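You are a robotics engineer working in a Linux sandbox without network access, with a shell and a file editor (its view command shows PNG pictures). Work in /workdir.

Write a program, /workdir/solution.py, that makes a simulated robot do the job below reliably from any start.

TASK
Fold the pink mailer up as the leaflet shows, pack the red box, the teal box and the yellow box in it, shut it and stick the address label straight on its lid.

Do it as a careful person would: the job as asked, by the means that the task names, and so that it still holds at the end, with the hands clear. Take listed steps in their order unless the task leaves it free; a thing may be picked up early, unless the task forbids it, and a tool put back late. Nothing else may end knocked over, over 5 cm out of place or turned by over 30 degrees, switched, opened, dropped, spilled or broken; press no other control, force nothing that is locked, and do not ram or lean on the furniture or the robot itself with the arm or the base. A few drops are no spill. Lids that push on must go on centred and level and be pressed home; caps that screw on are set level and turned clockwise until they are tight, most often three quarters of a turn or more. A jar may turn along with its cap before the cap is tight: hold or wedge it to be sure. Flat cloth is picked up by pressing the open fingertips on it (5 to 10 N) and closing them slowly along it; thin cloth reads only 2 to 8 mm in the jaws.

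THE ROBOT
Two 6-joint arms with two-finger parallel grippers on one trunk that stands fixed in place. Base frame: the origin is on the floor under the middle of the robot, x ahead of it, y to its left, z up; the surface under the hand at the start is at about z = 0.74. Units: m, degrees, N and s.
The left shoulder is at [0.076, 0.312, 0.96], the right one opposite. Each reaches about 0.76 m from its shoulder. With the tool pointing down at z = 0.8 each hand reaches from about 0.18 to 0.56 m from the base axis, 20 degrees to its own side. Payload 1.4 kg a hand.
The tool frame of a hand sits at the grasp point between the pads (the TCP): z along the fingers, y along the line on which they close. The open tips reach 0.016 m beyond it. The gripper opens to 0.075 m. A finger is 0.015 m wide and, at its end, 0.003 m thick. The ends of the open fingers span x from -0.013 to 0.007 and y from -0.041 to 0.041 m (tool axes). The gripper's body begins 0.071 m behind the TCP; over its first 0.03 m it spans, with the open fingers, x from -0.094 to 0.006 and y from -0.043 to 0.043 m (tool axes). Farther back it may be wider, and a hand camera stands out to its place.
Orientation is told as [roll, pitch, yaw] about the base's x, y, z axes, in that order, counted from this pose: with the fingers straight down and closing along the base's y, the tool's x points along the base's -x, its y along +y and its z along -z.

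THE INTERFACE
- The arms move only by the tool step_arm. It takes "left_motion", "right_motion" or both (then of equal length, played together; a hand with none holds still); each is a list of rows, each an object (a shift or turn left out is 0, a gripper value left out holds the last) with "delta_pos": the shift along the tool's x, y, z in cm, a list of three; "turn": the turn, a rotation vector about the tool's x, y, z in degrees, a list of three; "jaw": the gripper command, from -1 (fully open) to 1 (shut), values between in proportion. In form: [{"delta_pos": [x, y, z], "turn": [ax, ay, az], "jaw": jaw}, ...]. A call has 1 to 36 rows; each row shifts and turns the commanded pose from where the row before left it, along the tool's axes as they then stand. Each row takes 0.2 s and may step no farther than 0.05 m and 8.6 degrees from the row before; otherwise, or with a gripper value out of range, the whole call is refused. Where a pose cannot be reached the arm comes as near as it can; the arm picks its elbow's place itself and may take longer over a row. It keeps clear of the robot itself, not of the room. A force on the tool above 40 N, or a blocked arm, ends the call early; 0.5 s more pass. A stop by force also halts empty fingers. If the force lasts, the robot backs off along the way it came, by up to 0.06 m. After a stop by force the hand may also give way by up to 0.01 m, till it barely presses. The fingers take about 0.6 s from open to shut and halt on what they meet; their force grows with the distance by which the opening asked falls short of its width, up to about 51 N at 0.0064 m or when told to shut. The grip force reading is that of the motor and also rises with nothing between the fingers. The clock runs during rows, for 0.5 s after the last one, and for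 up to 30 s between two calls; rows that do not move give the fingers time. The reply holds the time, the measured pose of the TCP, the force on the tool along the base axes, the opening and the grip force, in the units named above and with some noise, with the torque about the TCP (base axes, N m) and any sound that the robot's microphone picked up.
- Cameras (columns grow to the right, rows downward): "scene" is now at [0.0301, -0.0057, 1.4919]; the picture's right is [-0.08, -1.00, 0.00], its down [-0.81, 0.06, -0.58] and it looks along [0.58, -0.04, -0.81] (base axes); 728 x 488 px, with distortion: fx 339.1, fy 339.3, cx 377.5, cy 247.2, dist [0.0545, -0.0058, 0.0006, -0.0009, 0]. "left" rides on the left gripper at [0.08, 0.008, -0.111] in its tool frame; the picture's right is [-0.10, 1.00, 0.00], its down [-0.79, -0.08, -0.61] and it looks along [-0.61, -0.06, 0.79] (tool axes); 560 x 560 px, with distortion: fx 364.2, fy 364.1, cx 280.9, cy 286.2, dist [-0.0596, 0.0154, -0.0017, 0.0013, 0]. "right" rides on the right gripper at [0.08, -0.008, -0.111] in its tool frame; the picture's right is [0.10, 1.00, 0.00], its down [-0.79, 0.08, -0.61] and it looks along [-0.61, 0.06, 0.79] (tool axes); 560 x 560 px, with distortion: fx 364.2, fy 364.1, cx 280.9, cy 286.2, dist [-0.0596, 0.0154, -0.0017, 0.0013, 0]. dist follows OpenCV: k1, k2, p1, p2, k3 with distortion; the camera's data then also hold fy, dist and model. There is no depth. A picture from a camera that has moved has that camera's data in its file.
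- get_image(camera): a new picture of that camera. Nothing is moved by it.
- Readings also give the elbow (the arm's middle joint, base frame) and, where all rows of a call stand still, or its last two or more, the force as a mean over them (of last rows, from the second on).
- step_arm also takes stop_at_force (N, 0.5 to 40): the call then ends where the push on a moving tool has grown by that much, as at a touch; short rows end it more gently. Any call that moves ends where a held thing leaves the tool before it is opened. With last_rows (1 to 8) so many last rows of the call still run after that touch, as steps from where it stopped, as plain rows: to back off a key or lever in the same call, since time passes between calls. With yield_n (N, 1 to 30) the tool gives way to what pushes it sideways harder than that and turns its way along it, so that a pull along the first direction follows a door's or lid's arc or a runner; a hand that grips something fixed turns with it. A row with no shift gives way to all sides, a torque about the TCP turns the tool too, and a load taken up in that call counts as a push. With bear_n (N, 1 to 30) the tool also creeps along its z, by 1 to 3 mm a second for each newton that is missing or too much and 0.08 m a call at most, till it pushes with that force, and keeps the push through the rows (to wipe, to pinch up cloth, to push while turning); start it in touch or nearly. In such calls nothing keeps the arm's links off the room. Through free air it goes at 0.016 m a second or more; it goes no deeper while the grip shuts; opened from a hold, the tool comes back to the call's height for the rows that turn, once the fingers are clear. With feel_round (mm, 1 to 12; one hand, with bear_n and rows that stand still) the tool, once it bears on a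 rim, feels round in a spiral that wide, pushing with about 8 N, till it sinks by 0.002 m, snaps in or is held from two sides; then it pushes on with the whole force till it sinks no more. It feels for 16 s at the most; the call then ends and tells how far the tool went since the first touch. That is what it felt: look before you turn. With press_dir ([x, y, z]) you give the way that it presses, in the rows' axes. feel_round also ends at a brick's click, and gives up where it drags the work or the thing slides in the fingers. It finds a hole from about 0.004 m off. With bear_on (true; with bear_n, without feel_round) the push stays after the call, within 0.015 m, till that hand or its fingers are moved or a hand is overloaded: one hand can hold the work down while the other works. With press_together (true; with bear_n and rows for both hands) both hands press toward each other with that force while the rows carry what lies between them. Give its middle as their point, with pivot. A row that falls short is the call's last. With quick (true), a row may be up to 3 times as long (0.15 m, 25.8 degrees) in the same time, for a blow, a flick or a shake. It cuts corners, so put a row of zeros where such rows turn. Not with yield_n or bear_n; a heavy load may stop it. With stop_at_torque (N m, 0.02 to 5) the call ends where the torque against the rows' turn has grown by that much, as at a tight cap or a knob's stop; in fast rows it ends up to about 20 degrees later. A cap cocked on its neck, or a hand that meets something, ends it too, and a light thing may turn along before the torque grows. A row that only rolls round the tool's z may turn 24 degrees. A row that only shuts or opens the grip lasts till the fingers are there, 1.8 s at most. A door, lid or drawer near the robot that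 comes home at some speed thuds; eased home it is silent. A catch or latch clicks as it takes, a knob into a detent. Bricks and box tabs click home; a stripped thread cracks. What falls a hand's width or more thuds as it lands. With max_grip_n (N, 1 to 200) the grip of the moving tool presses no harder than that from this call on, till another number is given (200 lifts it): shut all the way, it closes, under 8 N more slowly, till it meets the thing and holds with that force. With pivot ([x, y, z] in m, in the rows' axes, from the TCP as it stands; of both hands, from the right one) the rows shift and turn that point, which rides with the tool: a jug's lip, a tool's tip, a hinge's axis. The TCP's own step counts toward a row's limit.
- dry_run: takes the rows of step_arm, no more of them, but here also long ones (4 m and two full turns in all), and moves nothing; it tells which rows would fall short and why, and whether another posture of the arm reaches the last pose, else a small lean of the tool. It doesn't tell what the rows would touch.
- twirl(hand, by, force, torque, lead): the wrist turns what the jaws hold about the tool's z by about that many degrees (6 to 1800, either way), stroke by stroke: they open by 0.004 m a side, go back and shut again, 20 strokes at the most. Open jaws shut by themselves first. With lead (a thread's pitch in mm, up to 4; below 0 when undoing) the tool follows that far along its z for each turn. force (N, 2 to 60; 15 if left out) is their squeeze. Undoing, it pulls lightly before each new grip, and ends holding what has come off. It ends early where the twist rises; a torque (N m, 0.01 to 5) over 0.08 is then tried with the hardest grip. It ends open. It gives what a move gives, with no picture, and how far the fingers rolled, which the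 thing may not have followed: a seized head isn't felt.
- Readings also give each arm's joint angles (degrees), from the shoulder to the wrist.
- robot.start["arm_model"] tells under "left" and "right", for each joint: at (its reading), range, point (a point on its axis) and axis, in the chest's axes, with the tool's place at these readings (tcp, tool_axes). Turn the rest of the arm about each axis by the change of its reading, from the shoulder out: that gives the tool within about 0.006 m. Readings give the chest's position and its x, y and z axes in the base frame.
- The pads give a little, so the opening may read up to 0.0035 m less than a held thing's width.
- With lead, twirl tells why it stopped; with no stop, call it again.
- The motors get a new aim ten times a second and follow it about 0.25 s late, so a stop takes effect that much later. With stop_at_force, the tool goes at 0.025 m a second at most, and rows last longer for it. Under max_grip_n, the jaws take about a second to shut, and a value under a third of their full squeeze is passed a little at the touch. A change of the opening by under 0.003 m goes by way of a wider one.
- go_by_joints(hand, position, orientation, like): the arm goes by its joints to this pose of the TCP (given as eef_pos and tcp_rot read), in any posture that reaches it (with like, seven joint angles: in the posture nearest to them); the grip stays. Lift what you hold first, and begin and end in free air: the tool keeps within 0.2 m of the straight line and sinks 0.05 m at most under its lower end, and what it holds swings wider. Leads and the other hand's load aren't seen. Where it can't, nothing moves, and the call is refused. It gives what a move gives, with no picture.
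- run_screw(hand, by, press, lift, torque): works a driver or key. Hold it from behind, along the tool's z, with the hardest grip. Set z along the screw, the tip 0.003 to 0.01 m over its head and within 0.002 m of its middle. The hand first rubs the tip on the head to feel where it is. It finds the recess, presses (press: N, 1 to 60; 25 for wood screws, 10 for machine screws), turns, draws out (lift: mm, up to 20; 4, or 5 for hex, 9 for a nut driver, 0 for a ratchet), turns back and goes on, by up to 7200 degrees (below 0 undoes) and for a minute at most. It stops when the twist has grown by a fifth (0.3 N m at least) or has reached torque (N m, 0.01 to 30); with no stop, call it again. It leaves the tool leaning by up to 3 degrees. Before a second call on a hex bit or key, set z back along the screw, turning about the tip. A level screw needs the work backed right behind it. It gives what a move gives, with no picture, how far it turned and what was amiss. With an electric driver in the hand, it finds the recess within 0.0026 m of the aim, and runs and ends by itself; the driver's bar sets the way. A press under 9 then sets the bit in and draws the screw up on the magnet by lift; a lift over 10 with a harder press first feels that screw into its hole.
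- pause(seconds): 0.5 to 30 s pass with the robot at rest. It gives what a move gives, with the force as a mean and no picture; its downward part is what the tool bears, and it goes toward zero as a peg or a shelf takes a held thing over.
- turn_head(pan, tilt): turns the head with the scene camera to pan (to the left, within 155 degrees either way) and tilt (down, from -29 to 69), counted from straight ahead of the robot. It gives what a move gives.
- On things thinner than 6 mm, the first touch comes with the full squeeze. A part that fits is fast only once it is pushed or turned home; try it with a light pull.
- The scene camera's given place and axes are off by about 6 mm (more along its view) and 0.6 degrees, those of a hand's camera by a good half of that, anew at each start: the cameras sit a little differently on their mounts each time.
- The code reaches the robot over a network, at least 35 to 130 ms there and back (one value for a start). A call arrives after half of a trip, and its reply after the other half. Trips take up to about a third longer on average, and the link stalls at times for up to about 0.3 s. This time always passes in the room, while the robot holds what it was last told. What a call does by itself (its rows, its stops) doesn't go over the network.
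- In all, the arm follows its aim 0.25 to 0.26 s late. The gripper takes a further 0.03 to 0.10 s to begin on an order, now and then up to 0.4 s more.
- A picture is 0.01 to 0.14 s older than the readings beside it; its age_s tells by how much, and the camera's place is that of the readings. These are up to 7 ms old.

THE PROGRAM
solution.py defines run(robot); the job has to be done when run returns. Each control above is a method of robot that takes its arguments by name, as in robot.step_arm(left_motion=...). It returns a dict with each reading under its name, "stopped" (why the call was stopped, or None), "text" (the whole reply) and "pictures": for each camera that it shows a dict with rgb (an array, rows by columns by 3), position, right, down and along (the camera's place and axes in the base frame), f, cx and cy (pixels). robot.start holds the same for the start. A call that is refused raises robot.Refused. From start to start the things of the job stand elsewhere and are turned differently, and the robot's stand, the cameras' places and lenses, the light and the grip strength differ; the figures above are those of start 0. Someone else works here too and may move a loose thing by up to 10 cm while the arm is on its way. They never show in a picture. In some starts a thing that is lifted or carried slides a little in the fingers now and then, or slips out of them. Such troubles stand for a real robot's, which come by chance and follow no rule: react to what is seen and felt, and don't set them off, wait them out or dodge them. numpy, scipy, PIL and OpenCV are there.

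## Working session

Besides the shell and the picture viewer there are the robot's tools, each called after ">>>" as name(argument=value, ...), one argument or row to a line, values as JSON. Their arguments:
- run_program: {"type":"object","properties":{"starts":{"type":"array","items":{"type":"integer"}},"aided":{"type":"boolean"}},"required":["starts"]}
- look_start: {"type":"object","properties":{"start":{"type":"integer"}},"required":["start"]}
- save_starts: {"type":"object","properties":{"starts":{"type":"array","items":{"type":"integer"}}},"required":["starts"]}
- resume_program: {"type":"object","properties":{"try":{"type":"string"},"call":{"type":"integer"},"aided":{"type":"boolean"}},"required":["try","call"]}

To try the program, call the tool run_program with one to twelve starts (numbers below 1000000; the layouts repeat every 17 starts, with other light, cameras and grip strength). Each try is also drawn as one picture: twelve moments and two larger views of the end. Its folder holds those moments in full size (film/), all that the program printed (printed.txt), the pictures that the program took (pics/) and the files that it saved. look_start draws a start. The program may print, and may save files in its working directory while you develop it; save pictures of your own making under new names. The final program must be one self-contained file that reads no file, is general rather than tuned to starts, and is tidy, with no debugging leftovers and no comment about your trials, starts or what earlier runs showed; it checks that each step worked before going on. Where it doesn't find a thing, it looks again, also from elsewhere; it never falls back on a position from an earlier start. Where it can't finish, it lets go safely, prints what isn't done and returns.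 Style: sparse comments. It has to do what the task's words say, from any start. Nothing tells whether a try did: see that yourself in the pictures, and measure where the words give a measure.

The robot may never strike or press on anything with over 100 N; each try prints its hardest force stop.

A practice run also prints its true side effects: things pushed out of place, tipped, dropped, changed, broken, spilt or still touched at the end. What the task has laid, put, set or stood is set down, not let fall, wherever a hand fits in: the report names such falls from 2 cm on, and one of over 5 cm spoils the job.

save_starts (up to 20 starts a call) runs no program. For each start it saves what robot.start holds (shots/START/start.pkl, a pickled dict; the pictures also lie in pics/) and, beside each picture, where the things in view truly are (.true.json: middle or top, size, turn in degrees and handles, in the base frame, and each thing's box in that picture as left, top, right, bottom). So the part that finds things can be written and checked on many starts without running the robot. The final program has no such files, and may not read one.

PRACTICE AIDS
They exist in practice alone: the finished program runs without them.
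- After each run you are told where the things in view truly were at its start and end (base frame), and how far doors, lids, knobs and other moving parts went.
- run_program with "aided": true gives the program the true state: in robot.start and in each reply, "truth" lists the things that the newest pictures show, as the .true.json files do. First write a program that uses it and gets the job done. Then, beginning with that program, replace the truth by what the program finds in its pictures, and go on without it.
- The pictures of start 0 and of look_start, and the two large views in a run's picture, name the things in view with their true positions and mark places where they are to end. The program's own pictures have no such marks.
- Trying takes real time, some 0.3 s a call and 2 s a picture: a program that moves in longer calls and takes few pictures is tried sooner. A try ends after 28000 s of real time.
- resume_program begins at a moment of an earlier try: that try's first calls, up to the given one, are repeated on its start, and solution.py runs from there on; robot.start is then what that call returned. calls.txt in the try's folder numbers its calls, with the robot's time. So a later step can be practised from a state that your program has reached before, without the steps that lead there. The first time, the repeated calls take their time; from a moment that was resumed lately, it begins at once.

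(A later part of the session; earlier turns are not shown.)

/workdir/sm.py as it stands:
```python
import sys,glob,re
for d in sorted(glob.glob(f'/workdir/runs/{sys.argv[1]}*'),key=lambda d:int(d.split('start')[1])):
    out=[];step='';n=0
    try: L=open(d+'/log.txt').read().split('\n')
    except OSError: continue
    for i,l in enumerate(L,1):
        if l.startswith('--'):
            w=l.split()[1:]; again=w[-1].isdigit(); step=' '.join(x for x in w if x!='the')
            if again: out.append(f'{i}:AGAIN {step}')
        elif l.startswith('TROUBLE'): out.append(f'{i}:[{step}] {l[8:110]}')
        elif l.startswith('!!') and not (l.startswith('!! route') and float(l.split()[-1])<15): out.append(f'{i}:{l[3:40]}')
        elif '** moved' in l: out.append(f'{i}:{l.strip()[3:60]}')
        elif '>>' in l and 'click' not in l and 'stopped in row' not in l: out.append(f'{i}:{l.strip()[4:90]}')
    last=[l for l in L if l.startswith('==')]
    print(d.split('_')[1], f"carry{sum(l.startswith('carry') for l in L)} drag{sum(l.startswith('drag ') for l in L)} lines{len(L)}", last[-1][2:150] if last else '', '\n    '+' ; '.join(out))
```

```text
truly, parts that move: pink mailer right front ear turns from 90 (shut) to 0 (open) degrees: -0 at the start, -12.9 to 172 on the way, 89.5 at the end; pink mailer right outer wall turns from 90 (shut) to 0 (open) degrees: -0 at the start, -0 to 90.6 on the way, 89.6 at the end; pink mailer right wall top turns from 90 (shut) to 0 (open) degrees: 0 at the start, -0.2 to 102.7 on the way, 88.4 at the end; pink mailer front wall turns from 90 (shut) to 0 (open) degrees: 0 at the start, 0 to 144.5 on the way, 89.8 at the end; pink mailer right inner wall turns from 90 (shut) to 0 (open) degrees: 0 at the start, 0 to 98.3 on the way, 91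 at the end; pink mailer right back ear turns from 90 (shut) to 0 (open) degrees: 0 at the start, -38.2 to 172 on the way, 89.5 at the end; pink mailer back wall turns from 90 (shut) to 0 (open) degrees: -0 at the start, -0.2 to 164.2 on the way, 86.2 at the end; pink mailer left front ear turns from 90 (shut) to 0 (open) degrees: -0 at the start, -12.9 to 172 on the way, 89 at the end
Traceback (most recent call last):
  File "solution.py", line 2172, in run
    rig.done.add(name); mark(rig, name)  #dbg
                        ~~~~^^^^^^^^^^^
  File "solution.py", line 2232, in mark
    SAVED[rig.clock] = pickle.dumps((name, {k: v.__dict__ if k == 'table' else v for k, v in rig.__dict__.items() if k not in ('robot', 'arms', 'left', 'right')}, [a.__dict__ for a in rig.arms]))
                       ~~~~~~~~~~~~^^^^^^^^^^^^^^^^^^^^^^^^^^^^^^^^^^^^^^^^^^^^^^^^^^^^^^^^^^^^^^^^^^^^^^^^^^^^^^^^^^^^^^^^^^^^^^^^^^^^^^^^^^^^^^^^^^^^^^^^^^^^^^^^^^^^^^^^^^^^^^^^^^^^^^^^^^^^^^^^
_pickle.PicklingError: Can't pickle <class '<run_path>.Frame'>: import of module '<run_path>' failed

start 75: the program crashed; ended at 723 s after 442 calls; force stops 2, the hardest at 40 N; side effects: none; picture: runs/100_start75/film.png
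truly, at the start (base frame, m): pink mailer middle [0.344, -0.25, 0.741], turned -111.0 degrees; red box middle [0.529, 0.121, 0.759], turned -91.0 degrees; pink mailer inside top [0.348, -0.251, 0.742], turned -111.0 degrees; teal box middle [0.444, 0.123, 0.76], turned -91.0 degrees; yellow box middle [0.359, 0.125, 0.759], turned -91.0 degrees; address label middle [0.365, -0.507, 0.815], turned -122.0 degrees; pink mailer right outer wall middle [0.3, -0.364, 0.741], turned to -0.0 degrees (shut 90.0, open 0.0); pink mailer right wall top middle [0.288, -0.395, 0.741], turned to 0.0 degrees (shut 90.0, open 0.0); pink mailer right back ear middle [0.383, -0.386, 0.741], turned to 0.0 degrees (shut 90.0, open 0.0); pink mailer back wall middle [0.425, -0.281, 0.741], turned to -0.0 degrees (shut 90.0, open 0.0); pink mailer right front ear middle [0.223, -0.325, 0.741], turned to -0.0 degrees (shut 90.0, open 0.0); pink mailer front wall middle [0.263, -0.219, 0.741], turned to 0.0 degrees (shut 90.0, open 0.0); pink mailer right inner wall middle [0.276, -0.425, 0.741], turned to 0.0 degrees (shut 90.0, open 0.0); pink mailer left front ear middle [0.305, -0.113, 0.741], turned to -0.0 degrees (shut 90.0, open 0.0); pink mailer left inner wall middle [0.411, -0.074, 0.741], turned to 0.0 degrees (shut 90.0, open 0.0); pink mailer left wall top middle [0.4, -0.105, 0.741], turned to 0.0 degrees (shut 90.0, open 0.0)
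truly, at the end (base frame, m): pink mailer middle [0.374, -0.156, 0.741], turned -98.0 degrees; red box middle [0.529, 0.121, 0.759], turned -91.0 degrees; pink mailer inside top [0.378, -0.157, 0.742], turned -98.0 degrees; teal box middle [0.397, -0.197, 0.752], turned -10.0 degrees; yellow box middle [0.359, 0.125, 0.759], turned -91.0 degrees; address label middle [0.365, -0.507, 0.815], turned -122.0 degrees; label feeder middle [0.402, -0.529, 0.777], turned -122.0 degrees; pink mailer right lid wing middle [0.431, -0.272, 0.857], turned to 0.6 degrees (shut 90.0, open 0.0); pink mailer right wall top middle [0.361, -0.244, 0.803], turned to 88.5 degrees (shut 90.0, open 0.0); pink mailer right outer wall middle [0.36, -0.246, 0.772], turned to 89.6 degrees (shut 90.0, open 0.0); pink mailer right inner wall middle [0.361, -0.242, 0.773], turned to 91.2 degrees (shut 90.0, open 0.0); purple gift board middle [0.444, 0.123, 0.745], turned -91.0 degrees; yellow polishing cloth middle [0.54, 0.327, 0.757], its own corners [[0.442, 0.349, 0.741], [0.482, 0.33, 0.742], [0.617, 0.282, 0.741], [0.603, 0.412, 0.741]], 27% lying open; pink mailer front wall middle [0.318, -0.148, 0.772], turned to 89.4 degrees (shut 90.0, open 0.0); pink mailer tuck flap middle [0.468, -0.17, 0.935], turned to 0.4 degrees (shut 90.0, open 0.0); pink mailer lid middle [0.446, -0.167, 0.856], turned to -13.9 degrees (shut 90.0, open 0.0)
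truly, parts that move: pink mailer right outer wall turns from 90 (shut) to 0 (open) degrees: -0 at the start, -0.2 to 90.4 on the way, 89.6 at the end; pink mailer right wall top turns from 90 (shut) to 0 (open) degrees: 0 at the start, -0.1 to 103.8 on the way, 88.5 at the end; pink mailer right back ear turns from 90 (shut) to 0 (open) degrees: 0 at the start, -81.9 to 172 on the way, 89.5 at the end; pink mailer back wall turns from 90 (shut) to 0 (open) degrees: -0 at the start, -0.2 to 168.1 on the way, 88.1 at the end; pink mailer right front ear turns from 90 (shut) to 0 (open) degrees: -0 at the start, -27.7 to 172 on the way, 89.5 at the end; pink mailer front wall turns from 90 (shut) to 0 (open) degrees: 0 at the start, 0 to 150.3 on the way, 89.4 at the end; pink mailer right inner wall turns from 90 (shut) to 0 (open) degrees: 0 at the start, -0.1 to 91.8 on the way, 91.2 at the end; pink mailer left front ear turns from 90 (shut) to 0 (open) degrees: -0 at the start, -27.7 to 172 on the way, 89.5 at the end
Trouble at "raise the front wall": stopped in row 3 (right hand): the force on the tool passed its limit at 40 N (the readings are from after the stop); the commanded pose is now the measured one
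Trouble at "fold the back wall": stopped in row 3 (right hand): the force on the tool passed its limit at 40 N (the readings are from after the stop); the commanded pose is now the measured one
Traceback (most recent call last):
  File "solution.py", line 2172, in run
    rig.done.add(name); mark(rig, name)  #dbg
                        ~~~~^^^^^^^^^^^
  File "solution.py", line 2232, in mark
    SAVED[rig.clock] = pickle.dumps((name, {k: v.__dict__ if k == 'table' else v for k, v in rig.__dict__.items() if k not in ('robot', 'arms', 'left', 'right')}, [a.__dict__ for a in rig.arms]))
                       ~~~~~~~~~~~~^^^^^^^^^^^^^^^^^^^^^^^^^^^^^^^^^^^^^^^^^^^^^^^^^^^^^^^^^^^^^^^^^^^^^^^^^^^^^^^^^^^^^^^^^^^^^^^^^^^^^^^^^^^^^^^^^^^^^^^^^^^^^^^^^^^^^^^^^^^^^^^^^^^^^^^^^^^^^^^^
_pickle.PicklingError: Can't pickle <class '<run_path>.Frame'>: import of module '<run_path>' failed

start 76: the program crashed; ended at 603 s after 388 calls; force stops 0; side effects: none; picture: runs/100_start76/film.png
truly, at the start (base frame, m): pink mailer middle [0.443, -0.156, 0.741], turned -62.0 degrees; red box middle [0.575, 0.201, 0.759], turned -78.0 degrees; pink mailer inside top [0.447, -0.155, 0.742], turned -62.0 degrees; teal box middle [0.492, 0.183, 0.76], turned -78.0 degrees; yellow box middle [0.408, 0.166, 0.759], turned -78.0 degrees; address label middle [0.518, -0.495, 0.815], turned -97.0 degrees; pink mailer left front ear middle [0.315, -0.097, 0.741], turned to -0.0 degrees (shut 90.0, open 0.0); pink mailer front wall middle [0.367, -0.197, 0.741], turned to 0.0 degrees (shut 90.0, open 0.0); pink mailer left inner wall middle [0.354, 0.009, 0.741], turned to 0.0 degrees (shut 90.0, open 0.0); pink mailer left outer wall middle [0.386, -0.049,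 0.741], turned to -0.0 degrees (shut 90.0, open 0.0); pink mailer left wall top middle [0.37, -0.02, 0.741], turned to 0.0 degrees (shut 90.0, open 0.0); pink mailer right front ear middle [0.422, -0.297, 0.741], turned to -0.0 degrees (shut 90.0, open 0.0); pink mailer left back ear middle [0.465, -0.016, 0.741], turned to 0.0 degrees (shut 90.0, open 0.0); pink mailer back wall middle [0.52, -0.115, 0.741], turned to -0.0 degrees (shut 90.0, open 0.0); pink mailer right outer wall middle [0.501, -0.264, 0.741], turned to -0.0 degrees (shut 90.0, open 0.0); purple gift board middle [0.492, 0.183, 0.745], turned -78.0 degrees
truly, at the end (base frame, m): pink mailer middle [0.426, -0.112, 0.741], turned -90.0 degrees; red box middle [0.575, 0.201, 0.759], turned -78.0 degrees; pink mailer inside top [0.43, -0.112, 0.742], turned -90.0 degrees; teal box middle [0.456, -0.149, 0.752], turned -90.0 degrees; yellow box middle [0.408, 0.166, 0.759], turned -78.0 degrees; address label middle [0.518, -0.495, 0.815], turned -97.0 degrees; purple gift board middle [0.492, 0.183, 0.745], turned -78.0 degrees; pink mailer right wall top middle [0.427, -0.201, 0.803], turned to 87.8 degrees (shut 90.0, open 0.0); pink mailer right outer wall middle [0.427, -0.203, 0.772], turned to 89.6 degrees (shut 90.0, open 0.0); label feeder middle [0.56, -0.5, 0.777], turned -97.0 degrees; pink mailer right inner wall middle [0.427, -0.198, 0.773], turned to 91.7 degrees (shut 90.0, open 0.0); pink mailer right lid wing middle [0.508, -0.218, 0.855], turned to -0.8 degrees (shut 90.0, open 0.0); pink mailer left wall top middle [0.426, -0.024, 0.803], turned to 88.5 degrees (shut 90.0, open 0.0); pink mailer left lid wing middle [0.507, -0.006, 0.855], turned to 0.4 degrees (shut 90.0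, open 0.0); pink mailer left outer wall middle [0.426, -0.021, 0.772], turned to 89.6 degrees (shut 90.0, open 0.0)
truly, parts that move: pink mailer left front ear turns from 90 (shut) to 0 (open) degrees: -0 at the start, -14.2 to 172 on the way, 89.5 at the end; pink mailer front wall turns from 90 (shut) to 0 (open) degrees: 0 at the start, 0 to 145.9 on the way, 89.6 at the end; pink mailer left inner wall turns from 90 (shut) to 0 (open) degrees: 0 at the start, -0.1 to 109.9 on the way, 90.8 at the end; pink mailer left outer wall turns from 90 (shut) to 0 (open) degrees: -0 at the start, -0.4 to 90.5 on the way, 89.6 at the end; pink mailer left wall top turns from 90 (shut) to 0 (open) degrees: 0 at the start, 0 to 103.9 on the way, 88.5 at the end; pink mailer right front ear turns from 90 (shut) to 0 (open) degrees: -0 at the start, -14.2 to 172 on the way, 89.5 at the end; pink mailer left back ear turns from 90 (shut) to 0 (open) degrees: 0 at the start, -81.9 to 172 on the way, 89.5 at the end; pink mailer back wall turns from 90 (shut) to 0 (open) degrees: -0 at the start, -0.2 to 168.3 on the way, 86.6 at the end
Traceback (most recent call last):
  File "solution.py", line 2172, in run
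    rig.done.add(name); mark(rig, name)  #dbg
                        ~~~~^^^^^^^^^^^
  File "solution.py", line 2232, in mark
    SAVED[rig.clock] = pickle.dumps((name, {k: v.__dict__ if k == 'table' else v for k, v in rig.__dict__.items() if k not in ('robot', 'arms', 'left', 'right')}, [a.__dict__ for a in rig.arms]))
                       ~~~~~~~~~~~~^^^^^^^^^^^^^^^^^^^^^^^^^^^^^^^^^^^^^^^^^^^^^^^^^^^^^^^^^^^^^^^^^^^^^^^^^^^^^^^^^^^^^^^^^^^^^^^^^^^^^^^^^^^^^^^^^^^^^^^^^^^^^^^^^^^^^^^^^^^^^^^^^^^^^^^^^^^^^^^^
_pickle.PicklingError: Can't pickle <class '<run_path>.Frame'>: import of module '<run_path>' failed

start 77: the program crashed; ended at 528 s after 341 calls; force stops 0; side effects: none; picture: runs/100_start77/film.png
truly, at the start (base frame, m): pink mailer middle [0.345, -0.153, 0.741], turned -106.0 degrees; red box middle [0.289, 0.187, 0.759], turned 160.0 degrees; pink mailer inside top [0.349, -0.154, 0.742], turned -106.0 degrees; teal box middle [0.318, 0.267, 0.76], turned 160.0 degrees; yellow box middle [0.347, 0.347, 0.759], turned 160.0 degrees; address label middle [0.392, -0.471, 0.815], turned -122.0 degrees; pink mailer left inner wall middle [0.398, 0.027, 0.741], turned to 0.0 degrees (shut 90.0, open 0.0); pink mailer left front ear middle [0.295, -0.021, 0.741], turned to -0.0 degrees (shut 90.0, open 0.0); pink mailer left wall top middle [0.389, -0.004, 0.741], turned to 0.0 degrees (shut 90.0, open 0.0); purple gift board middle [0.318, 0.267, 0.745], turned 160.0 degrees; pink mailer front wall middle [0.262, -0.129, 0.741], turned to 0.0 degrees (shut 90.0, open 0.0); pink mailer left outer wall middle [0.38, -0.036, 0.741], turned to -0.0 degrees (shut 90.0, open 0.0); pink mailer right front ear middle [0.231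, -0.238, 0.741], turned to -0.0 degrees (shut 90.0, open 0.0); pink mailer back wall middle [0.429, -0.178, 0.741], turned to -0.0 degrees (shut 90.0, open 0.0); pink mailer right outer wall middle [0.311, -0.27, 0.741], turned to -0.0 degrees (shut 90.0, open 0.0); pink mailer right wall top middle [0.302, -0.302, 0.741], turned to 0.0 degrees (shut 90.0, open 0.0)
truly, at the end (base frame, m): pink mailer middle [0.434, -0.101, 0.741], turned -110.0 degrees; red box middle [0.289, 0.187, 0.759], turned 160.0 degrees; pink mailer inside top [0.438, -0.102, 0.742], turned -110.0 degrees; teal box middle [0.447, -0.146, 0.752], turned 67.0 degrees; yellow box middle [0.347, 0.347, 0.759], turned 160.0 degrees; address label middle [0.392, -0.471, 0.815], turned -122.0 degrees; purple gift board middle [0.318, 0.267, 0.745], turned 160.0 degrees; label feeder middle [0.429, -0.494, 0.777], turned -122.0 degrees; yellow polishing cloth middle [0.54, 0.377, 0.757], its own corners [[0.442, 0.399, 0.741], [0.482, 0.38, 0.742], [0.617, 0.332, 0.741], [0.603, 0.462, 0.741]], 27% lying open; pink mailer right lid wing middle [0.461, -0.223, 0.859], turned to -0.4 degrees (shut 90.0, open 0.0); pink mailer right wall top middle [0.404, -0.184, 0.803], turned to 88.1 degrees (shut 90.0, open 0.0); pink mailer right outer wall middle [0.404, -0.187, 0.772], turned to 89.6 degrees (shut 90.0, open 0.0); pink mailer right inner wall middle [0.405, -0.182, 0.773], turned to 91.7 degrees (shut 90.0, open 0.0)
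truly, parts that move: pink mailer left inner wall turns from 90 (shut) to 0 (open) degrees: 0 at the start, -0.1 to 108.5 on the way, 91.6 at the end; pink mailer left front ear turns from 90 (shut) to 0 (open) degrees: -0 at the start, -23.5 to 172 on the way, 89.5 at the end; pink mailer left wall top turns from 90 (shut) to 0 (open) degrees: 0 at the start, 0 to 104 on the way, 88.8 at the end; pink mailer front wall turns from 90 (shut) to 0 (open) degrees: 0 at the start, 0 to 148.6 on the way, 89.1 at the end; pink mailer left outer wall turns from 90 (shut) to 0 (open) degrees: -0 at the start, -0.1 to 90.4 on the way, 89.6 at the end; pink mailer right front ear turns from 90 (shut) to 0 (open) degrees: -0 at the start, -23.5 to 172 on the way, 89.5 at the end; pink mailer back wall turns from 90 (shut) to 0 (open) degrees: -0 at the start, -0.2 to 167.3 on the way, 87.4 at the end; pink mailer right outer wall turns from 90 (shut) to 0 (open) degrees: -0 at the start, -0.1 to 90.4 on the way, 89.6 at the end
Traceback (most recent call last):
  File "solution.py", line 2172, in run
    rig.done.add(name); mark(rig, name)  #dbg
                        ~~~~^^^^^^^^^^^
  File "solution.py", line 2232, in mark
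    SAVED[rig.clock] = pickle.dumps((name, {k: v.__dict__ if k == 'table' else v for k, v in rig.__dict__.items() if k not in ('robot', 'arms', 'left', 'right')}, [a.__dict__ for a in rig.arms]))
                       ~~~~~~~~~~~~^^^^^^^^^^^^^^^^^^^^^^^^^^^^^^^^^^^^^^^^^^^^^^^^^^^^^^^^^^^^^^^^^^^^^^^^^^^^^^^^^^^^^^^^^^^^^^^^^^^^^^^^^^^^^^^^^^^^^^^^^^^^^^^^^^^^^^^^^^^^^^^^^^^^^^^^^^^^^^^^
_pickle.PicklingError: Can't pickle <class '<run_path>.Frame'>: import of module '<run_path>' failed

start 78: the program crashed; ended at 755 s after 472 calls; force stops 0; side effects: none; picture: runs/100_start78/film.png
truly, at the start (base frame, m): pink mailer middle [0.449, 0.056, 0.741], turned -52.0 degrees; red box middle [0.506, 0.323, 0.761], turned -109.0 degrees; pink mailer inside top [0.452, 0.059, 0.742], turned -52.0 degrees; teal box middle [0.425, 0.351, 0.761], turned -109.0 degrees; yellow box middle [0.345, 0.378, 0.76], turned -109.0 degrees; address label middle [0.462, -0.295, 0.815], turned -72.0 degrees; pink mailer left inner wall middle [0.333, 0.204, 0.741], turned to -0.0 degrees (shut 90.0, open 0.0); pink mailer left wall top middle [0.353, 0.178, 0.741], turned to -0.0 degrees (shut 90.0, open 0.0); pink mailer left outer wall middle [0.374, 0.152, 0.741], turned to -0.0 degrees (shut 90.0, open 0.0); pink mailer front wall middle [0.381, 0.003, 0.741], turned to 0.0 degrees (shut 90.0, open 0.0); pink mailer left back ear middle [0.446, 0.198, 0.741], turned to -0.0 degrees (shut 90.0, open 0.0); pink mailer left front ear middle [0.312, 0.092, 0.741], turned to 0.0 degrees (shut 90.0, open 0.0); purple gift board middle [0.425, 0.351, 0.746], turned -109.0 degrees; pink mailer right front ear middle [0.452, -0.085, 0.741], turned to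 0.0 degrees (shut 90.0, open 0.0); pink mailer left lid wing middle [0.52, 0.247, 0.741], turned to -0.1 degrees (shut 90.0, open 0.0); pink mailer back wall middle [0.518, 0.11, 0.741], turned to 0.0 degrees (shut 90.0, open 0.0)
truly, at the end (base frame, m): pink mailer middle [0.357, 0.038, 0.741], turned -99.0 degrees; red box middle [0.505, 0.322, 0.759], turned -109.0 degrees; pink mailer inside top [0.361, 0.037, 0.742], turned -99.0 degrees; teal box middle [0.38, -0.006, 0.752], turned -99.0 degrees; yellow box middle [0.345, 0.378, 0.759], turned -109.0 degrees; address label middle [0.462, -0.295, 0.815], turned -72.0 degrees; purple gift board middle [0.425, 0.35, 0.745], turned -109.0 degrees; pink mailer left wall top middle [0.371, 0.125, 0.803], turned to 89.4 degrees (shut 90.0, open 0.0); pink mailer left lid wing middle [0.442, 0.131, 0.858], turned to -0.3 degrees (shut 90.0, open 0.0); pink mailer left outer wall middle [0.371, 0.128, 0.772], turned to 89.6 degrees (shut 90.0, open 0.0); pink mailer left inner wall middle [0.371, 0.123, 0.773], turned to 90.9 degrees (shut 90.0, open 0.0); pink mailer left back ear middle [0.403, 0.12, 0.771], turned to 89.5 degrees (shut 90.0, open 0.0); pink mailer front wall middle [0.302, 0.046, 0.772], turned to 89.8 degrees (shut 90.0, open 0.0); pink mailer tuck flap middle [0.442, 0.024, 0.938], turned to -0.7 degrees (shut 90.0, open 0.0); pink mailer lid middle [0.425, 0.027, 0.857], turned to -9.2 degrees (shut 90.0, open 0.0); pink mailer back wall middle [0.414, 0.029, 0.772], turned to 87.9 degrees (shut 90.0, open 0.0)
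truly, parts that move: pink mailer left inner wall turns from 90 (shut) to 0 (open) degrees: -0 at the start, -0 to 96.3 on the way, 90.9 at the end; pink mailer left wall top turns from 90 (shut) to 0 (open) degrees: -0 at the start, -0 to 103.6 on the way, 89.4 at the end; pink mailer left outer wall turns from 90 (shut) to 0 (open) degrees: -0 at the start, -0 to 90.4 on the way, 89.6 at the end; pink mailer front wall turns from 90 (shut) to 0 (open) degrees: 0 at the start, 0 to 143.5 on the way, 89.8 at the end; pink mailer left back ear turns from 90 (shut) to 0 (open) degrees: -0 at the start, -81.9 to 172 on the way, 89.5 at the end; pink mailer left front ear turns from 90 (shut) to 0 (open) degrees: 0 at the start, -10.7 to 172 on the way, 89.5 at the end; pink mailer right front ear turns from 90 (shut) to 0 (open) degrees: 0 at the start, -10.7 to 172 on the way, 89.5 at the end; pink mailer left lid wing turns from 90 (shut) to 0 (open) degrees: -0.1 at the start, -4.7 to 1.2 on the way, -0.3 at the end
Traceback (most recent call last):
  File "solution.py", line 2172, in run
    rig.done.add(name); mark(rig, name)  #dbg
                        ~~~~^^^^^^^^^^^
  File "solution.py", line 2232, in mark
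    SAVED[rig.clock] = pickle.dumps((name, {k: v.__dict__ if k == 'table' else v for k, v in rig.__dict__.items() if k not in ('robot', 'arms', 'left', 'right')}, [a.__dict__ for a in rig.arms]))
                       ~~~~~~~~~~~~^^^^^^^^^^^^^^^^^^^^^^^^^^^^^^^^^^^^^^^^^^^^^^^^^^^^^^^^^^^^^^^^^^^^^^^^^^^^^^^^^^^^^^^^^^^^^^^^^^^^^^^^^^^^^^^^^^^^^^^^^^^^^^^^^^^^^^^^^^^^^^^^^^^^^^^^^^^^^^^^
_pickle.PicklingError: Can't pickle <class '<run_path>.Frame'>: import of module '<run_path>' failed

start 80: the program crashed; ended at 765 s after 460 calls; force stops 2, the hardest at 40 N; side effects: none; picture: runs/100_start80/film.png
truly, at the start (base frame, m): pink mailer middle [0.298, -0.154, 0.741], turned -75.0 degrees; red box middle [0.44, 0.131, 0.759], turned -105.0 degrees; pink mailer inside top [0.301, -0.153, 0.742], turned -75.0 degrees; teal box middle [0.358, 0.154, 0.76], turned -105.0 degrees; yellow box middle [0.276, 0.177, 0.759], turned -105.0 degrees; address label middle [0.309, -0.462, 0.815], turned -119.0 degrees; pink mailer left inner wall middle [0.247, 0.027, 0.741], turned to 0.0 degrees (shut 90.0, open 0.0); pink mailer left wall top middle [0.256, -0.005, 0.741], turned to 0.0 degrees (shut 90.0, open 0.0); pink mailer left outer wall middle [0.265, -0.037, 0.741], turned to -0.0 degrees (shut 90.0, open 0.0); pink mailer right outer wall middle [0.33, -0.272, 0.741], turned to -0.0 degrees (shut 90.0, open 0.0); pink mailer right back ear middle [0.41, -0.241, 0.741], turned to 0.0 degrees (shut 90.0, open 0.0); pink mailer left back ear middle [0.35, -0.022, 0.741], turned to 0.0 degrees (shut 90.0, open 0.0); pink mailer back wall middle [0.381, -0.131, 0.741], turned to -0.0 degrees (shut 90.0, open 0.0); pink mailer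 right wall top middle [0.339, -0.304, 0.741], turned to 0.0 degrees (shut 90.0, open 0.0); pink mailer right front ear middle [0.245, -0.286, 0.741], turned to -0.0 degrees (shut 90.0, open 0.0); pink mailer left front ear middle [0.185, -0.068, 0.741], turned to -0.0 degrees (shut 90.0, open 0.0)
truly, at the end (base frame, m): pink mailer middle [0.378, -0.138, 0.741], turned -79.0 degrees; red box middle [0.44, 0.131, 0.759], turned -105.0 degrees; pink mailer inside top [0.382, -0.137, 0.742], turned -79.0 degrees; teal box middle [0.412, -0.168, 0.752], turned 10.0 degrees; yellow box middle [0.276, 0.177, 0.759], turned -105.0 degrees; address label middle [0.309, -0.462, 0.815], turned -119.0 degrees; label feeder middle [0.347, -0.483, 0.777], turned -119.0 degrees; purple gift board middle [0.358, 0.154, 0.745], turned -105.0 degrees; yellow polishing cloth middle [0.49, 0.377, 0.757], its own corners [[0.392, 0.399, 0.741], [0.432, 0.38, 0.742], [0.567, 0.332, 0.741], [0.553, 0.462, 0.741]], 27% lying open; pink mailer right front ear middle [0.364, -0.231, 0.77], turned to 89.5 degrees (shut 90.0, open 0.0); pink mailer right wall top middle [0.394, -0.225, 0.803], turned to 87.6 degrees (shut 90.0, open 0.0); pink mailer right outer wall middle [0.395, -0.227, 0.772], turned to 89.6 degrees (shut 90.0, open 0.0); pink mailer right inner wall middle [0.394, -0.222, 0.773], turned to 91.7 degrees (shut 90.0, open 0.0); pink mailer right lid wing middle [0.466, -0.229, 0.858], turned to 0.1 degrees (shut 90.0, open 0.0); pink mailer left lid wing middle [0.426, -0.021, 0.858], turned to 0.3 degrees (shut 90.0, open 0.0); pink mailer front wall middle [0.323, -0.148, 0.772], turned to 89.9 degrees (shut 90.0, open 0.0)
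truly, parts that move: pink mailer left inner wall turns from 90 (shut) to 0 (open) degrees: 0 at the start, 0 to 108.7 on the way, 91 at the end; pink mailer left wall top turns from 90 (shut) to 0 (open) degrees: 0 at the start, -0.3 to 100.7 on the way, 88.3 at the end; pink mailer left outer wall turns from 90 (shut) to 0 (open) degrees: -0 at the start, -0.2 to 90.5 on the way, 89.6 at the end; pink mailer right outer wall turns from 90 (shut) to 0 (open) degrees: -0 at the start, -0.1 to 90.4 on the way, 89.6 at the end; pink mailer right back ear turns from 90 (shut) to 0 (open) degrees: 0 at the start, -81.9 to 172 on the way, 89.5 at the end; pink mailer left back ear turns from 90 (shut) to 0 (open) degrees: 0 at the start, -81.9 to 172 on the way, 89.6 at the end; pink mailer back wall turns from 90 (shut) to 0 (open) degrees: -0 at the start, -0.1 to 168.3 on the way, 87 at the end; pink mailer right wall top turns from 90 (shut) to 0 (open) degrees: 0 at the start, -0.1 to 103.9 on the way, 87.6 at the end
Trouble at "raise the front wall": stopped in row 2 (left hand): the force on the tool passed its limit at 40 N (the readings are from after the stop); the commanded pose is now the measured one
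Traceback (most recent call last):
  File "solution.py", line 2172, in run
    rig.done.add(name); mark(rig, name)  #dbg
                        ~~~~^^^^^^^^^^^
  File "solution.py", line 2232, in mark
    SAVED[rig.clock] = pickle.dumps((name, {k: v.__dict__ if k == 'table' else v for k, v in rig.__dict__.items() if k not in ('robot', 'arms', 'left', 'right')}, [a.__dict__ for a in rig.arms]))
                       ~~~~~~~~~~~~^^^^^^^^^^^^^^^^^^^^^^^^^^^^^^^^^^^^^^^^^^^^^^^^^^^^^^^^^^^^^^^^^^^^^^^^^^^^^^^^^^^^^^^^^^^^^^^^^^^^^^^^^^^^^^^^^^^^^^^^^^^^^^^^^^^^^^^^^^^^^^^^^^^^^^^^^^^^^^^^
_pickle.PicklingError: Can't pickle <class '<run_path>.Frame'>: import of module '<run_path>' failed

start 83: the program crashed; ended at 565 s after 360 calls; force stops 0; side effects: none; picture: runs/100_start83/film.png
truly, at the start (base frame, m): pink mailer middle [0.394, -0.113, 0.741], turned -92.0 degrees; red box middle [0.677, 0.189, 0.759], turned -104.0 degrees; pink mailer inside top [0.398, -0.113, 0.742], turned -92.0 degrees; teal box middle [0.595, 0.209, 0.76], turned -104.0 degrees; yellow box middle [0.512, 0.229, 0.759], turned -104.0 degrees; address label middle [0.43, -0.518, 0.815], turned -83.0 degrees; pink mailer right front ear middle [0.305, -0.223, 0.741], turned to -0.0 degrees (shut 90.0, open 0.0); pink mailer left front ear middle [0.314, 0.003, 0.741], turned to -0.0 degrees (shut 90.0, open 0.0); pink mailer front wall middle [0.308, -0.11, 0.741], turned to 0.0 degrees (shut 90.0, open 0.0); pink mailer right outer wall middle [0.39, -0.235, 0.741], turned to -0.0 degrees (shut 90.0, open 0.0); pink mailer left inner wall middle [0.402, 0.075, 0.741], turned to 0.0 degrees (shut 90.0, open 0.0); pink mailer left wall top middle [0.401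, 0.042, 0.741], turned to 0.0 degrees (shut 90.0, open 0.0); pink mailer right wall top middle [0.388, -0.268, 0.741], turned to 0.0 degrees (shut 90.0, open 0.0); pink mailer left outer wall middle [0.399, 0.009, 0.741], turned to -0.0 degrees (shut 90.0, open 0.0); pink mailer right inner wall middle [0.387, -0.301, 0.741], turned to 0.0 degrees (shut 90.0, open 0.0); pink mailer right back ear middle [0.475, -0.23, 0.741], turned to 0.0 degrees (shut 90.0, open 0.0)
truly, at the end (base frame, m): pink mailer middle [0.432, -0.086, 0.741], turned -111.0 degrees; red box middle [0.677, 0.189, 0.759], turned -104.0 degrees; pink mailer inside top [0.435, -0.087, 0.742], turned -111.0 degrees; teal box middle [0.441, -0.132, 0.752], turned -111.0 degrees; yellow box middle [0.512, 0.229, 0.759], turned -104.0 degrees; address label middle [0.43, -0.518, 0.815], turned -83.0 degrees; label feeder middle [0.472, -0.513, 0.777], turned -83.0 degrees; pink mailer right lid wing middle [0.471, -0.215, 0.854], turned to -0.9 degrees (shut 90.0, open 0.0); pink mailer right wall top middle [0.399, -0.168, 0.803], turned to 88.2 degrees (shut 90.0, open 0.0); pink mailer right outer wall middle [0.398, -0.171, 0.772], turned to 89.6 degrees (shut 90.0, open 0.0); pink mailer right inner wall middle [0.4, -0.166, 0.773], turned to 91.5 degrees (shut 90.0, open 0.0); yellow polishing cloth middle [0.59, 0.377, 0.757], its own corners [[0.492, 0.399, 0.741], [0.532, 0.38, 0.742], [0.667, 0.332, 0.741], [0.653, 0.462, 0.741]], 27% lying open; pink mailer left wall top middle [0.464, -0.003, 0.803], turned to 88.0 degrees (shut 90.0, open 0.0)
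truly, parts that move: pink mailer right front ear turns from 90 (shut) to 0 (open) degrees: -0 at the start, -22.8 to 172 on the way, 89.5 at the end; pink mailer left front ear turns from 90 (shut) to 0 (open) degrees: -0 at the start, -22.8 to 172 on the way, 89.5 at the end; pink mailer front wall turns from 90 (shut) to 0 (open) degrees: 0 at the start, 0 to 148.6 on the way, 90.3 at the end; pink mailer right outer wall turns from 90 (shut) to 0 (open) degrees: -0 at the start, -0.1 to 90.5 on the way, 89.6 at the end; pink mailer left inner wall turns from 90 (shut) to 0 (open) degrees: 0 at the start, 0 to 108.2 on the way, 92.3 at the end; pink mailer left wall top turns from 90 (shut) to 0 (open) degrees: 0 at the start, -0.2 to 101.3 on the way, 88 at the end; pink mailer right wall top turns from 90 (shut) to 0 (open) degrees: 0 at the start, -0.2 to 102.8 on the way, 88.2 at the end; pink mailer left outer wall turns from 90 (shut) to 0 (open) degrees: -0 at the start, -0.4 to 90.5 on the way, 89.6 at the end
Traceback (most recent call last):
  File "solution.py", line 2172, in run
    rig.done.add(name); mark(rig, name)  #dbg
                        ~~~~^^^^^^^^^^^
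  File "solution.py", line 2232, in mark
    SAVED[rig.clock] = pickle.dumps((name, {k: v.__dict__ if k == 'table' else v for k, v in rig.__dict__.items() if k not in ('robot', 'arms', 'left', 'right')}, [a.__dict__ for a in rig.arms]))
                       ~~~~~~~~~~~~^^^^^^^^^^^^^^^^^^^^^^^^^^^^^^^^^^^^^^^^^^^^^^^^^^^^^^^^^^^^^^^^^^^^^^^^^^^^^^^^^^^^^^^^^^^^^^^^^^^^^^^^^^^^^^^^^^^^^^^^^^^^^^^^^^^^^^^^^^^^^^^^^^^^^^^^^^^^^^^^
_pickle.PicklingError: Can't pickle <class '<run_path>.Frame'>: import of module '<run_path>' failed

start 84: the program crashed; ended at 703 s after 444 calls; force stops 0; side effects: none; picture: runs/100_start84/film.png
truly, at the start (base frame, m): pink mailer middle [0.419, -0.205, 0.741], turned 12.0 degrees; red box middle [0.402, 0.182, 0.759], turned 94.0 degrees; pink mailer inside top [0.418, -0.201, 0.742], turned 12.0 degrees; teal box middle [0.487, 0.187, 0.76], turned 94.0 degrees; yellow box middle [0.572, 0.193, 0.759], turned 94.0 degrees; address label middle [0.387, -0.444, 0.815], turned -104.0 degrees; pink mailer left outer wall middle [0.3, -0.231, 0.741], turned to -0.0 degrees (shut 90.0, open 0.0); pink mailer left wall top middle [0.267, -0.238, 0.741], turned to 0.0 degrees (shut 90.0, open 0.0); pink mailer left front ear middle [0.326, -0.312, 0.741], turned to -0.0 degrees (shut 90.0, open 0.0); pink mailer left inner wall middle [0.235, -0.245, 0.741], turned to 0.0 degrees (shut 90.0, open 0.0); pink mailer left back ear middle [0.29, -0.145, 0.741], turned to 0.0 degrees (shut 90.0, open 0.0); yellow polishing cloth middle [0.49, 0.377, 0.757], its own corners [[0.392, 0.399, 0.741], [0.432, 0.38, 0.742], [0.567, 0.332, 0.741], [0.553, 0.462, 0.741]], 27% lying open; pink mailer front wall middle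 [0.437, -0.29, 0.741], turned to 0.0 degrees (shut 90.0, open 0.0); pink mailer back wall middle [0.4, -0.12, 0.741], turned to -0.0 degrees (shut 90.0, open 0.0); pink mailer left lid wing middle [0.279, -0.057, 0.741], turned to 0.0 degrees (shut 90.0, open 0.0); pink mailer lid middle [0.382, -0.036, 0.741], turned to 0.0 degrees (shut 90.0, open 0.0)
truly, at the end (base frame, m): pink mailer middle [0.423, -0.129, 0.741], turned -108.0 degrees; red box middle [0.402, 0.185, 0.759], turned 94.0 degrees; pink mailer inside top [0.427, -0.13, 0.742], turned -108.0 degrees; teal box middle [0.438, -0.175, 0.752], turned 71.0 degrees; yellow box middle [0.571, 0.196, 0.759], turned 94.0 degrees; address label middle [0.387, -0.444, 0.815], turned -104.0 degrees; label feeder middle [0.428, -0.455, 0.777], turned -104.0 degrees; yellow polishing cloth middle [0.49, 0.377, 0.757], its own corners [[0.392, 0.399, 0.741], [0.432, 0.38, 0.742], [0.567, 0.332, 0.741], [0.553, 0.462, 0.741]], 27% lying open; pink mailer right lid wing middle [0.456, -0.252, 0.858], turned to -0.6 degrees (shut 90.0, open 0.0); purple gift board middle [0.486, 0.191, 0.745], turned 94.0 degrees; pink mailer right wall top middle [0.395, -0.213, 0.803], turned to 88.4 degrees (shut 90.0, open 0.0); pink mailer right front ear middle [0.365, -0.203, 0.77], turned to 89.5 degrees (shut 90.0, open 0.0); pink mailer right outer wall middle [0.394, -0.215, 0.772], turned to 89.6 degrees (shut 90.0, open 0.0); pink mailer right inner wall middle [0.396, -0.21, 0.773], turned to 90.9 degrees (shut 90.0, open 0.0); teal display cloth middle [0.505, -0.685, 0.766], its own corners [[0.503, -0.673, 0.741], [0.583, -0.716, 0.741], [0.519, -0.709, 0.793], [0.398, -0.626, 0.741]], 19% lying open; pink mailer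 tuck flap middle [0.505, -0.156, 0.938], turned to 1.6 degrees (shut 90.0, open 0.0)
truly, parts that move: pink mailer left outer wall turns from 90 (shut) to 0 (open) degrees: -0 at the start, -0.2 to 90.4 on the way, 89.6 at the end; pink mailer left wall top turns from 90 (shut) to 0 (open) degrees: 0 at the start, 0 to 104 on the way, 88.9 at the end; pink mailer left front ear turns from 90 (shut) to 0 (open) degrees: -0 at the start, -14.7 to 172 on the way, 89.5 at the end; pink mailer left inner wall turns from 90 (shut) to 0 (open) degrees: 0 at the start, 0 to 102 on the way, 91.4 at the end; pink mailer left back ear turns from 90 (shut) to 0 (open) degrees: 0 at the start, -81.9 to 172 on the way, 89.5 at the end; pink mailer front wall turns from 90 (shut) to 0 (open) degrees: 0 at the start, 0 to 145.3 on the way, 89.8 at the end; pink mailer back wall turns from 90 (shut) to 0 (open) degrees: -0 at the start, -0.2 to 168.8 on the way, 87.3 at the end; pink mailer left lid wing turns from 90 (shut) to 0 (open) degrees: 0 at the start, 0 to 2.4 on the way, 1 at the end
Traceback (most recent call last):
  File "solution.py", line 2172, in run
    rig.done.add(name); mark(rig, name)  #dbg
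                        ~~~~^^^^^^^^^^^
  File "solution.py", line 2232, in mark
    SAVED[rig.clock] = pickle.dumps((name, {k: v.__dict__ if k == 'table' else v for k, v in rig.__dict__.items() if k not in ('robot', 'arms', 'left', 'right')}, [a.__dict__ for a in rig.arms]))
                       ~~~~~~~~~~~~^^^^^^^^^^^^^^^^^^^^^^^^^^^^^^^^^^^^^^^^^^^^^^^^^^^^^^^^^^^^^^^^^^^^^^^^^^^^^^^^^^^^^^^^^^^^^^^^^^^^^^^^^^^^^^^^^^^^^^^^^^^^^^^^^^^^^^^^^^^^^^^^^^^^^^^^^^^^^^^^
_pickle.PicklingError: Can't pickle <class '<run_path>.Frame'>: import of module '<run_path>' failed
```

```bash
cd /workdir && python3 sm.py 100 2>&1 | cut -c1-260 | head -120; cat dbg.py
```

```text
start69 carry5 drag1 lines265  roll the left wall: call 352 t 567.0 view 76 M431,-125,-20   
    163:route right 26 0 [0 17] 3.13 3.13 65.
start70 carry5 drag2 lines255  roll the left wall: call 339 t 561.5 view 74 M380,14,-12 LID-19  
    84:room left -6 gone ; 161:route right 26 1 [1 16] 6.65 6.65 65.
start71 carry10 drag3 lines356  roll the left wall: call 446 t 755.1 view 96 M432,-193,-22   
    110:AGAIN fold back wall 1 ; 194:AGAIN fold left ears in 1 ; 213:AGAIN fold left ears in 2 ; 241:route right 25 1 [0 17] -3.35 -3.35 6
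start72 carry6 drag2 lines285  roll the left wall: call 375 t 615.2 view 79 M403,-48,-19   
    19:moved red box [0 -18 0] ; 20:moved teal box [1 -12 0] ; 21:moved yellow box [1 -5 0] ; 23:moved purple gift board [1 -12 0] ; 184:route right 26 1 [1 16] 2.59 2.59 65.
start73 carry6 drag1 lines322  pack the teal box (not yet): call 416 t 611.1 view 80 M394,-156,-7 BW86 LIW104 LWT74 LID-20  
    175:route right 23 0 [1 16] -0.36 -0.36 6 ; 275:AGAIN roll left wall 1 ; 301:moved teal box [30 -6 0] ; 303:AGAIN pack teal box 1
start75 carry8 drag6 lines319  roll the left wall: call 414 t 677.9 view 89 M405,-185,-20   
    4:room left -1 None ; 48:[raise front wall] stopped in row 3 (right hand): the force on the tool passed its limit at 40 N (the readings are from a ; 51:AGAIN raise front wall 1 ; 79:[fold back wall] stopped in row 3 (right hand): the force on the tool pass
start76 carry6 drag1 lines282  roll the left wall: call 360 t 562.1 view 77 M454,-152,-20   
    173:route right 25 1 [0 17] 5.92 5.92 65.
start77 carry4 drag1 lines245  roll the left wall: call 324 t 501.6 view 70 M430,-96,-21   
    151:route right 25 1 [0 18] 9.05 9.05 65.
start78 carry13 drag0 lines361  roll the left wall: call 455 t 731.5 view 93 M358,41,-11 LID-8  
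    17:AGAIN draw mailer clear 1 ; 23:AGAIN draw mailer clear 2 ; 126:AGAIN fold back wall 1 ; 158:room right -7 gone
start80 carry8 drag3 lines330  roll the left wall: call 431 t 718.4 view 91 M417,-188,-21 LID-5  
    55:[raise front wall] stopped in row 2 (left hand): the force on the tool passed its limit at 40 N (the readings are from af ; 56:'right hand out of reach, approached as far as the arm can: row 10 (row 10: joint 4 at ; 60:AGAIN raise front wall 1 ; 180:AGA
start83 carry5 drag2 lines259  roll the left wall: call 343 t 538.2 view 75 M434,-83,-22   
    
start84 carry7 drag1 lines336  pack the teal box (not yet): call 425 t 677.6 view 86 M424,-126,-20   
    100:AGAIN fold back wall 1 ; 145:moved purple gift board [-1 4 0] ; 207:route right 24 1 [1 16] 2.34 2.34 65. ; 286:AGAIN roll left wall 1 ; 315:moved teal box [4 -26 0] ; 317:AGAIN pack teal box 1


import pickle, sys
np.set_printoptions(precision=1, suppress=True, linewidth=250)
TRUTH = {}
SAVED, WAS = {}, {}
LAST = [None]
def fmt(x):
    if isinstance(x, (float, np.floating)): return f'{x:.2f}'.rstrip('0').rstrip('.')
    if isinstance(x, np.ndarray): return '[' + ' '.join(f'{v:.1f}'.replace('-0.0', '0').replace('.0', '') for v in x.ravel()) + ']'
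    return str(x)
def note(*a):
    with open('log.txt', 'a') as f: print(*map(fmt, a), file=f)
def short(n): return 'LID' if n == 'lid' else ''.join(w[0] for w in (n[0] + ' ' + n[1:] if n[0] in 'LR' else n).split()).upper()
def angles(): return ' '.join(f"{short(n)}{t['now']:.0f}{'' if t['fresh'] else '?'}" for n, t in sorted(TRUTH.items()) if 'now' in t and abs(t['now']) > 1.5 and t['fresh'] and (short(n) in ('LID', 'TF', 'BW') or abs(t['now'] - 90) > 2.6))
def mtruth():
    m = TRUTH.get('pink mailer')
    return '' if m is None else f"M{m['centre'][0]*1000:.0f},{m['centre'][1]*1000:.0f},{wrap(m['yaw']+90):.0f}" + (f"/{m['tilt']:.0f}" if m['tilt'] > 0.5 else '')
def goods():
    m = TRUTH.get('pink mailer')
    if not m: return ''
    Q = turn(Z, m['yaw'] + 90)
    if not m['fresh'] and TRUTH.get('lid', {}).get('now', 0) > 85: m = dict(m, centre=TRUTH['lid']['centre'])
    return ' '.join(f"{n[0]}{fmt(((np.array(t['centre']) - [*m['centre'][:2], TABLE]) @ Q * 1000).round())}{wrap(t['yaw'] - m['yaw']):.0f}/{t['tilt']:.0f}{'' if t['fresh'] else '?'}" for n in ('teal box', 'yellow box', 'red box', 'address label') for t in [TRUTH.get(n)] if t)
_call, _move = Rig.call, Rig.move
def call(self, name, **args):
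    r = _call(self, name, **args); self.calls = getattr(self, 'calls', 0) + 1; self.clock = r.get('clock', getattr(self, 'clock', 0))
    LAST[0] = r
    for t in TRUTH.values(): t['fresh'] = False
    for t in r.get('truth', []):
        if 'centre' not in t: continue
        was = WAS.setdefault(t['name'], t['centre'])
        if 'mailer' not in t['name'] and norm(np.subtract(was, t['centre'])) > (0.04 if 'cloth' in t['name'] else 0.004) and not (t['name'].split()[0] in GOODS and 'box' in t['name'] and (self.left.load or t['centre'][2] > 0.765 or norm(np.subtract(t['centre'][:2], place_of(self.mailer)[:2])) < 0.15)) and not ('address' in t['name'] and 'shut the lid' in self.done):
            note('   ** moved', t['name'], np.subtract(t['centre'], was) * 1000); WAS[t['name']] = t['centre']
    for t in r.get('truth', []): TRUTH[t['name'].replace('pink mailer ', '')] = dict(t, fresh=True)
    known = ('clock', 'left_', 'right_', 'chest', 'head pan', 'left joints allow', 'right joints allow', 'stops so far')
    x = [l[:170] for l in r.get('text', '').split('\n') if not l.startswith(known)]
    if name == 'step_arm' and x: note('   >>', x)
    return r
def move(self, paths, speed=0.15, spin=30, tag=None, **k):
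    for arm, path in paths.items():
        arm.point = k.get('point', TIP)
        m = min(arm.room(p + R @ (TIP - arm.point), R) for p, R, *_ in arm.steps(path, speed, spin))
        if m < 1: note('!! room', arm.name, round(m), tag)
    ok = _move(self, paths, speed, spin, **k)
    if tag:
        f = Frame(self, None); A = f.pose()[1]
        note(f'{tag:8s}', *[x for arm in list(paths)[:1] for x in (arm.name[0], 'c', f.local(arm.aim()[0]).round(), 'd', ((arm.pose()[0] - arm.aim()[0]) @ A * 1000).round(), 'w', round(arm.width * 1000, 1), 'F', (arm.force @ A).round())], '|', mtruth(), angles())
    return ok
_view = Rig.view
def view(self, arm=None):
    v = _view(self, arm); self.nview = getattr(self, 'nview', 0) + 1
    d = {k: x for k, x in v.__dict__.items() if k not in ('rgb', 'log', 'red', 'hidden')}
    d.update(rgb=cv2.imencode('.png', v.rgb)[1], hidden=cv2.imencode('.png', v.hidden)[1], state=dict(self.mailer), truth=dict(TRUTH), cam=arm.name if arm else 'scene', hands=[(a.pose(), a.width) for a in self.arms])
    pickle.dump(d, open(f'v{self.nview:03d}.pkl', 'wb')); return v
Rig.call, Rig.move, Rig.view = call, move, view
def mark(rig, name):
    SAVED[rig.clock] = pickle.dumps((name, {k: v.__dict__ if k == 'table' else v for k, v in rig.__dict__.items() if k not in ('robot', 'arms', 'left', 'right')}, [a.__dict__ for a in rig.arms]))
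    pickle.dump(SAVED, open('state.pkl', 'wb')); note(f'== {name}: call {rig.calls} t {rig.clock} view {rig.nview}', mtruth(), angles(), goods() if 'pack the teal box' in rig.done else '')
def restore(rig):
    if 'STATE' not in globals(): return None
    st = pickle.loads(STATE); k = min(st, key=lambda t: abs(t - rig.robot.start['clock']))
    if rig.robot.start['clock'] < 0.5: return None
    assert abs(k - rig.robot.start['clock']) < 0.7, (list(st), rig.robot.start['clock'])
    name, d, arms = pickle.loads(st[k]); rig.__dict__.update(d); rig.table = Table.__new__(Table); rig.table.__dict__.update(d['table']); SAVED.update({t: v for t, v in st.items() if t <= k})
    for a, x in zip(rig.arms, arms): a.lost = False; a.__dict__.update(x)
    note('resumed after', name); return name
```

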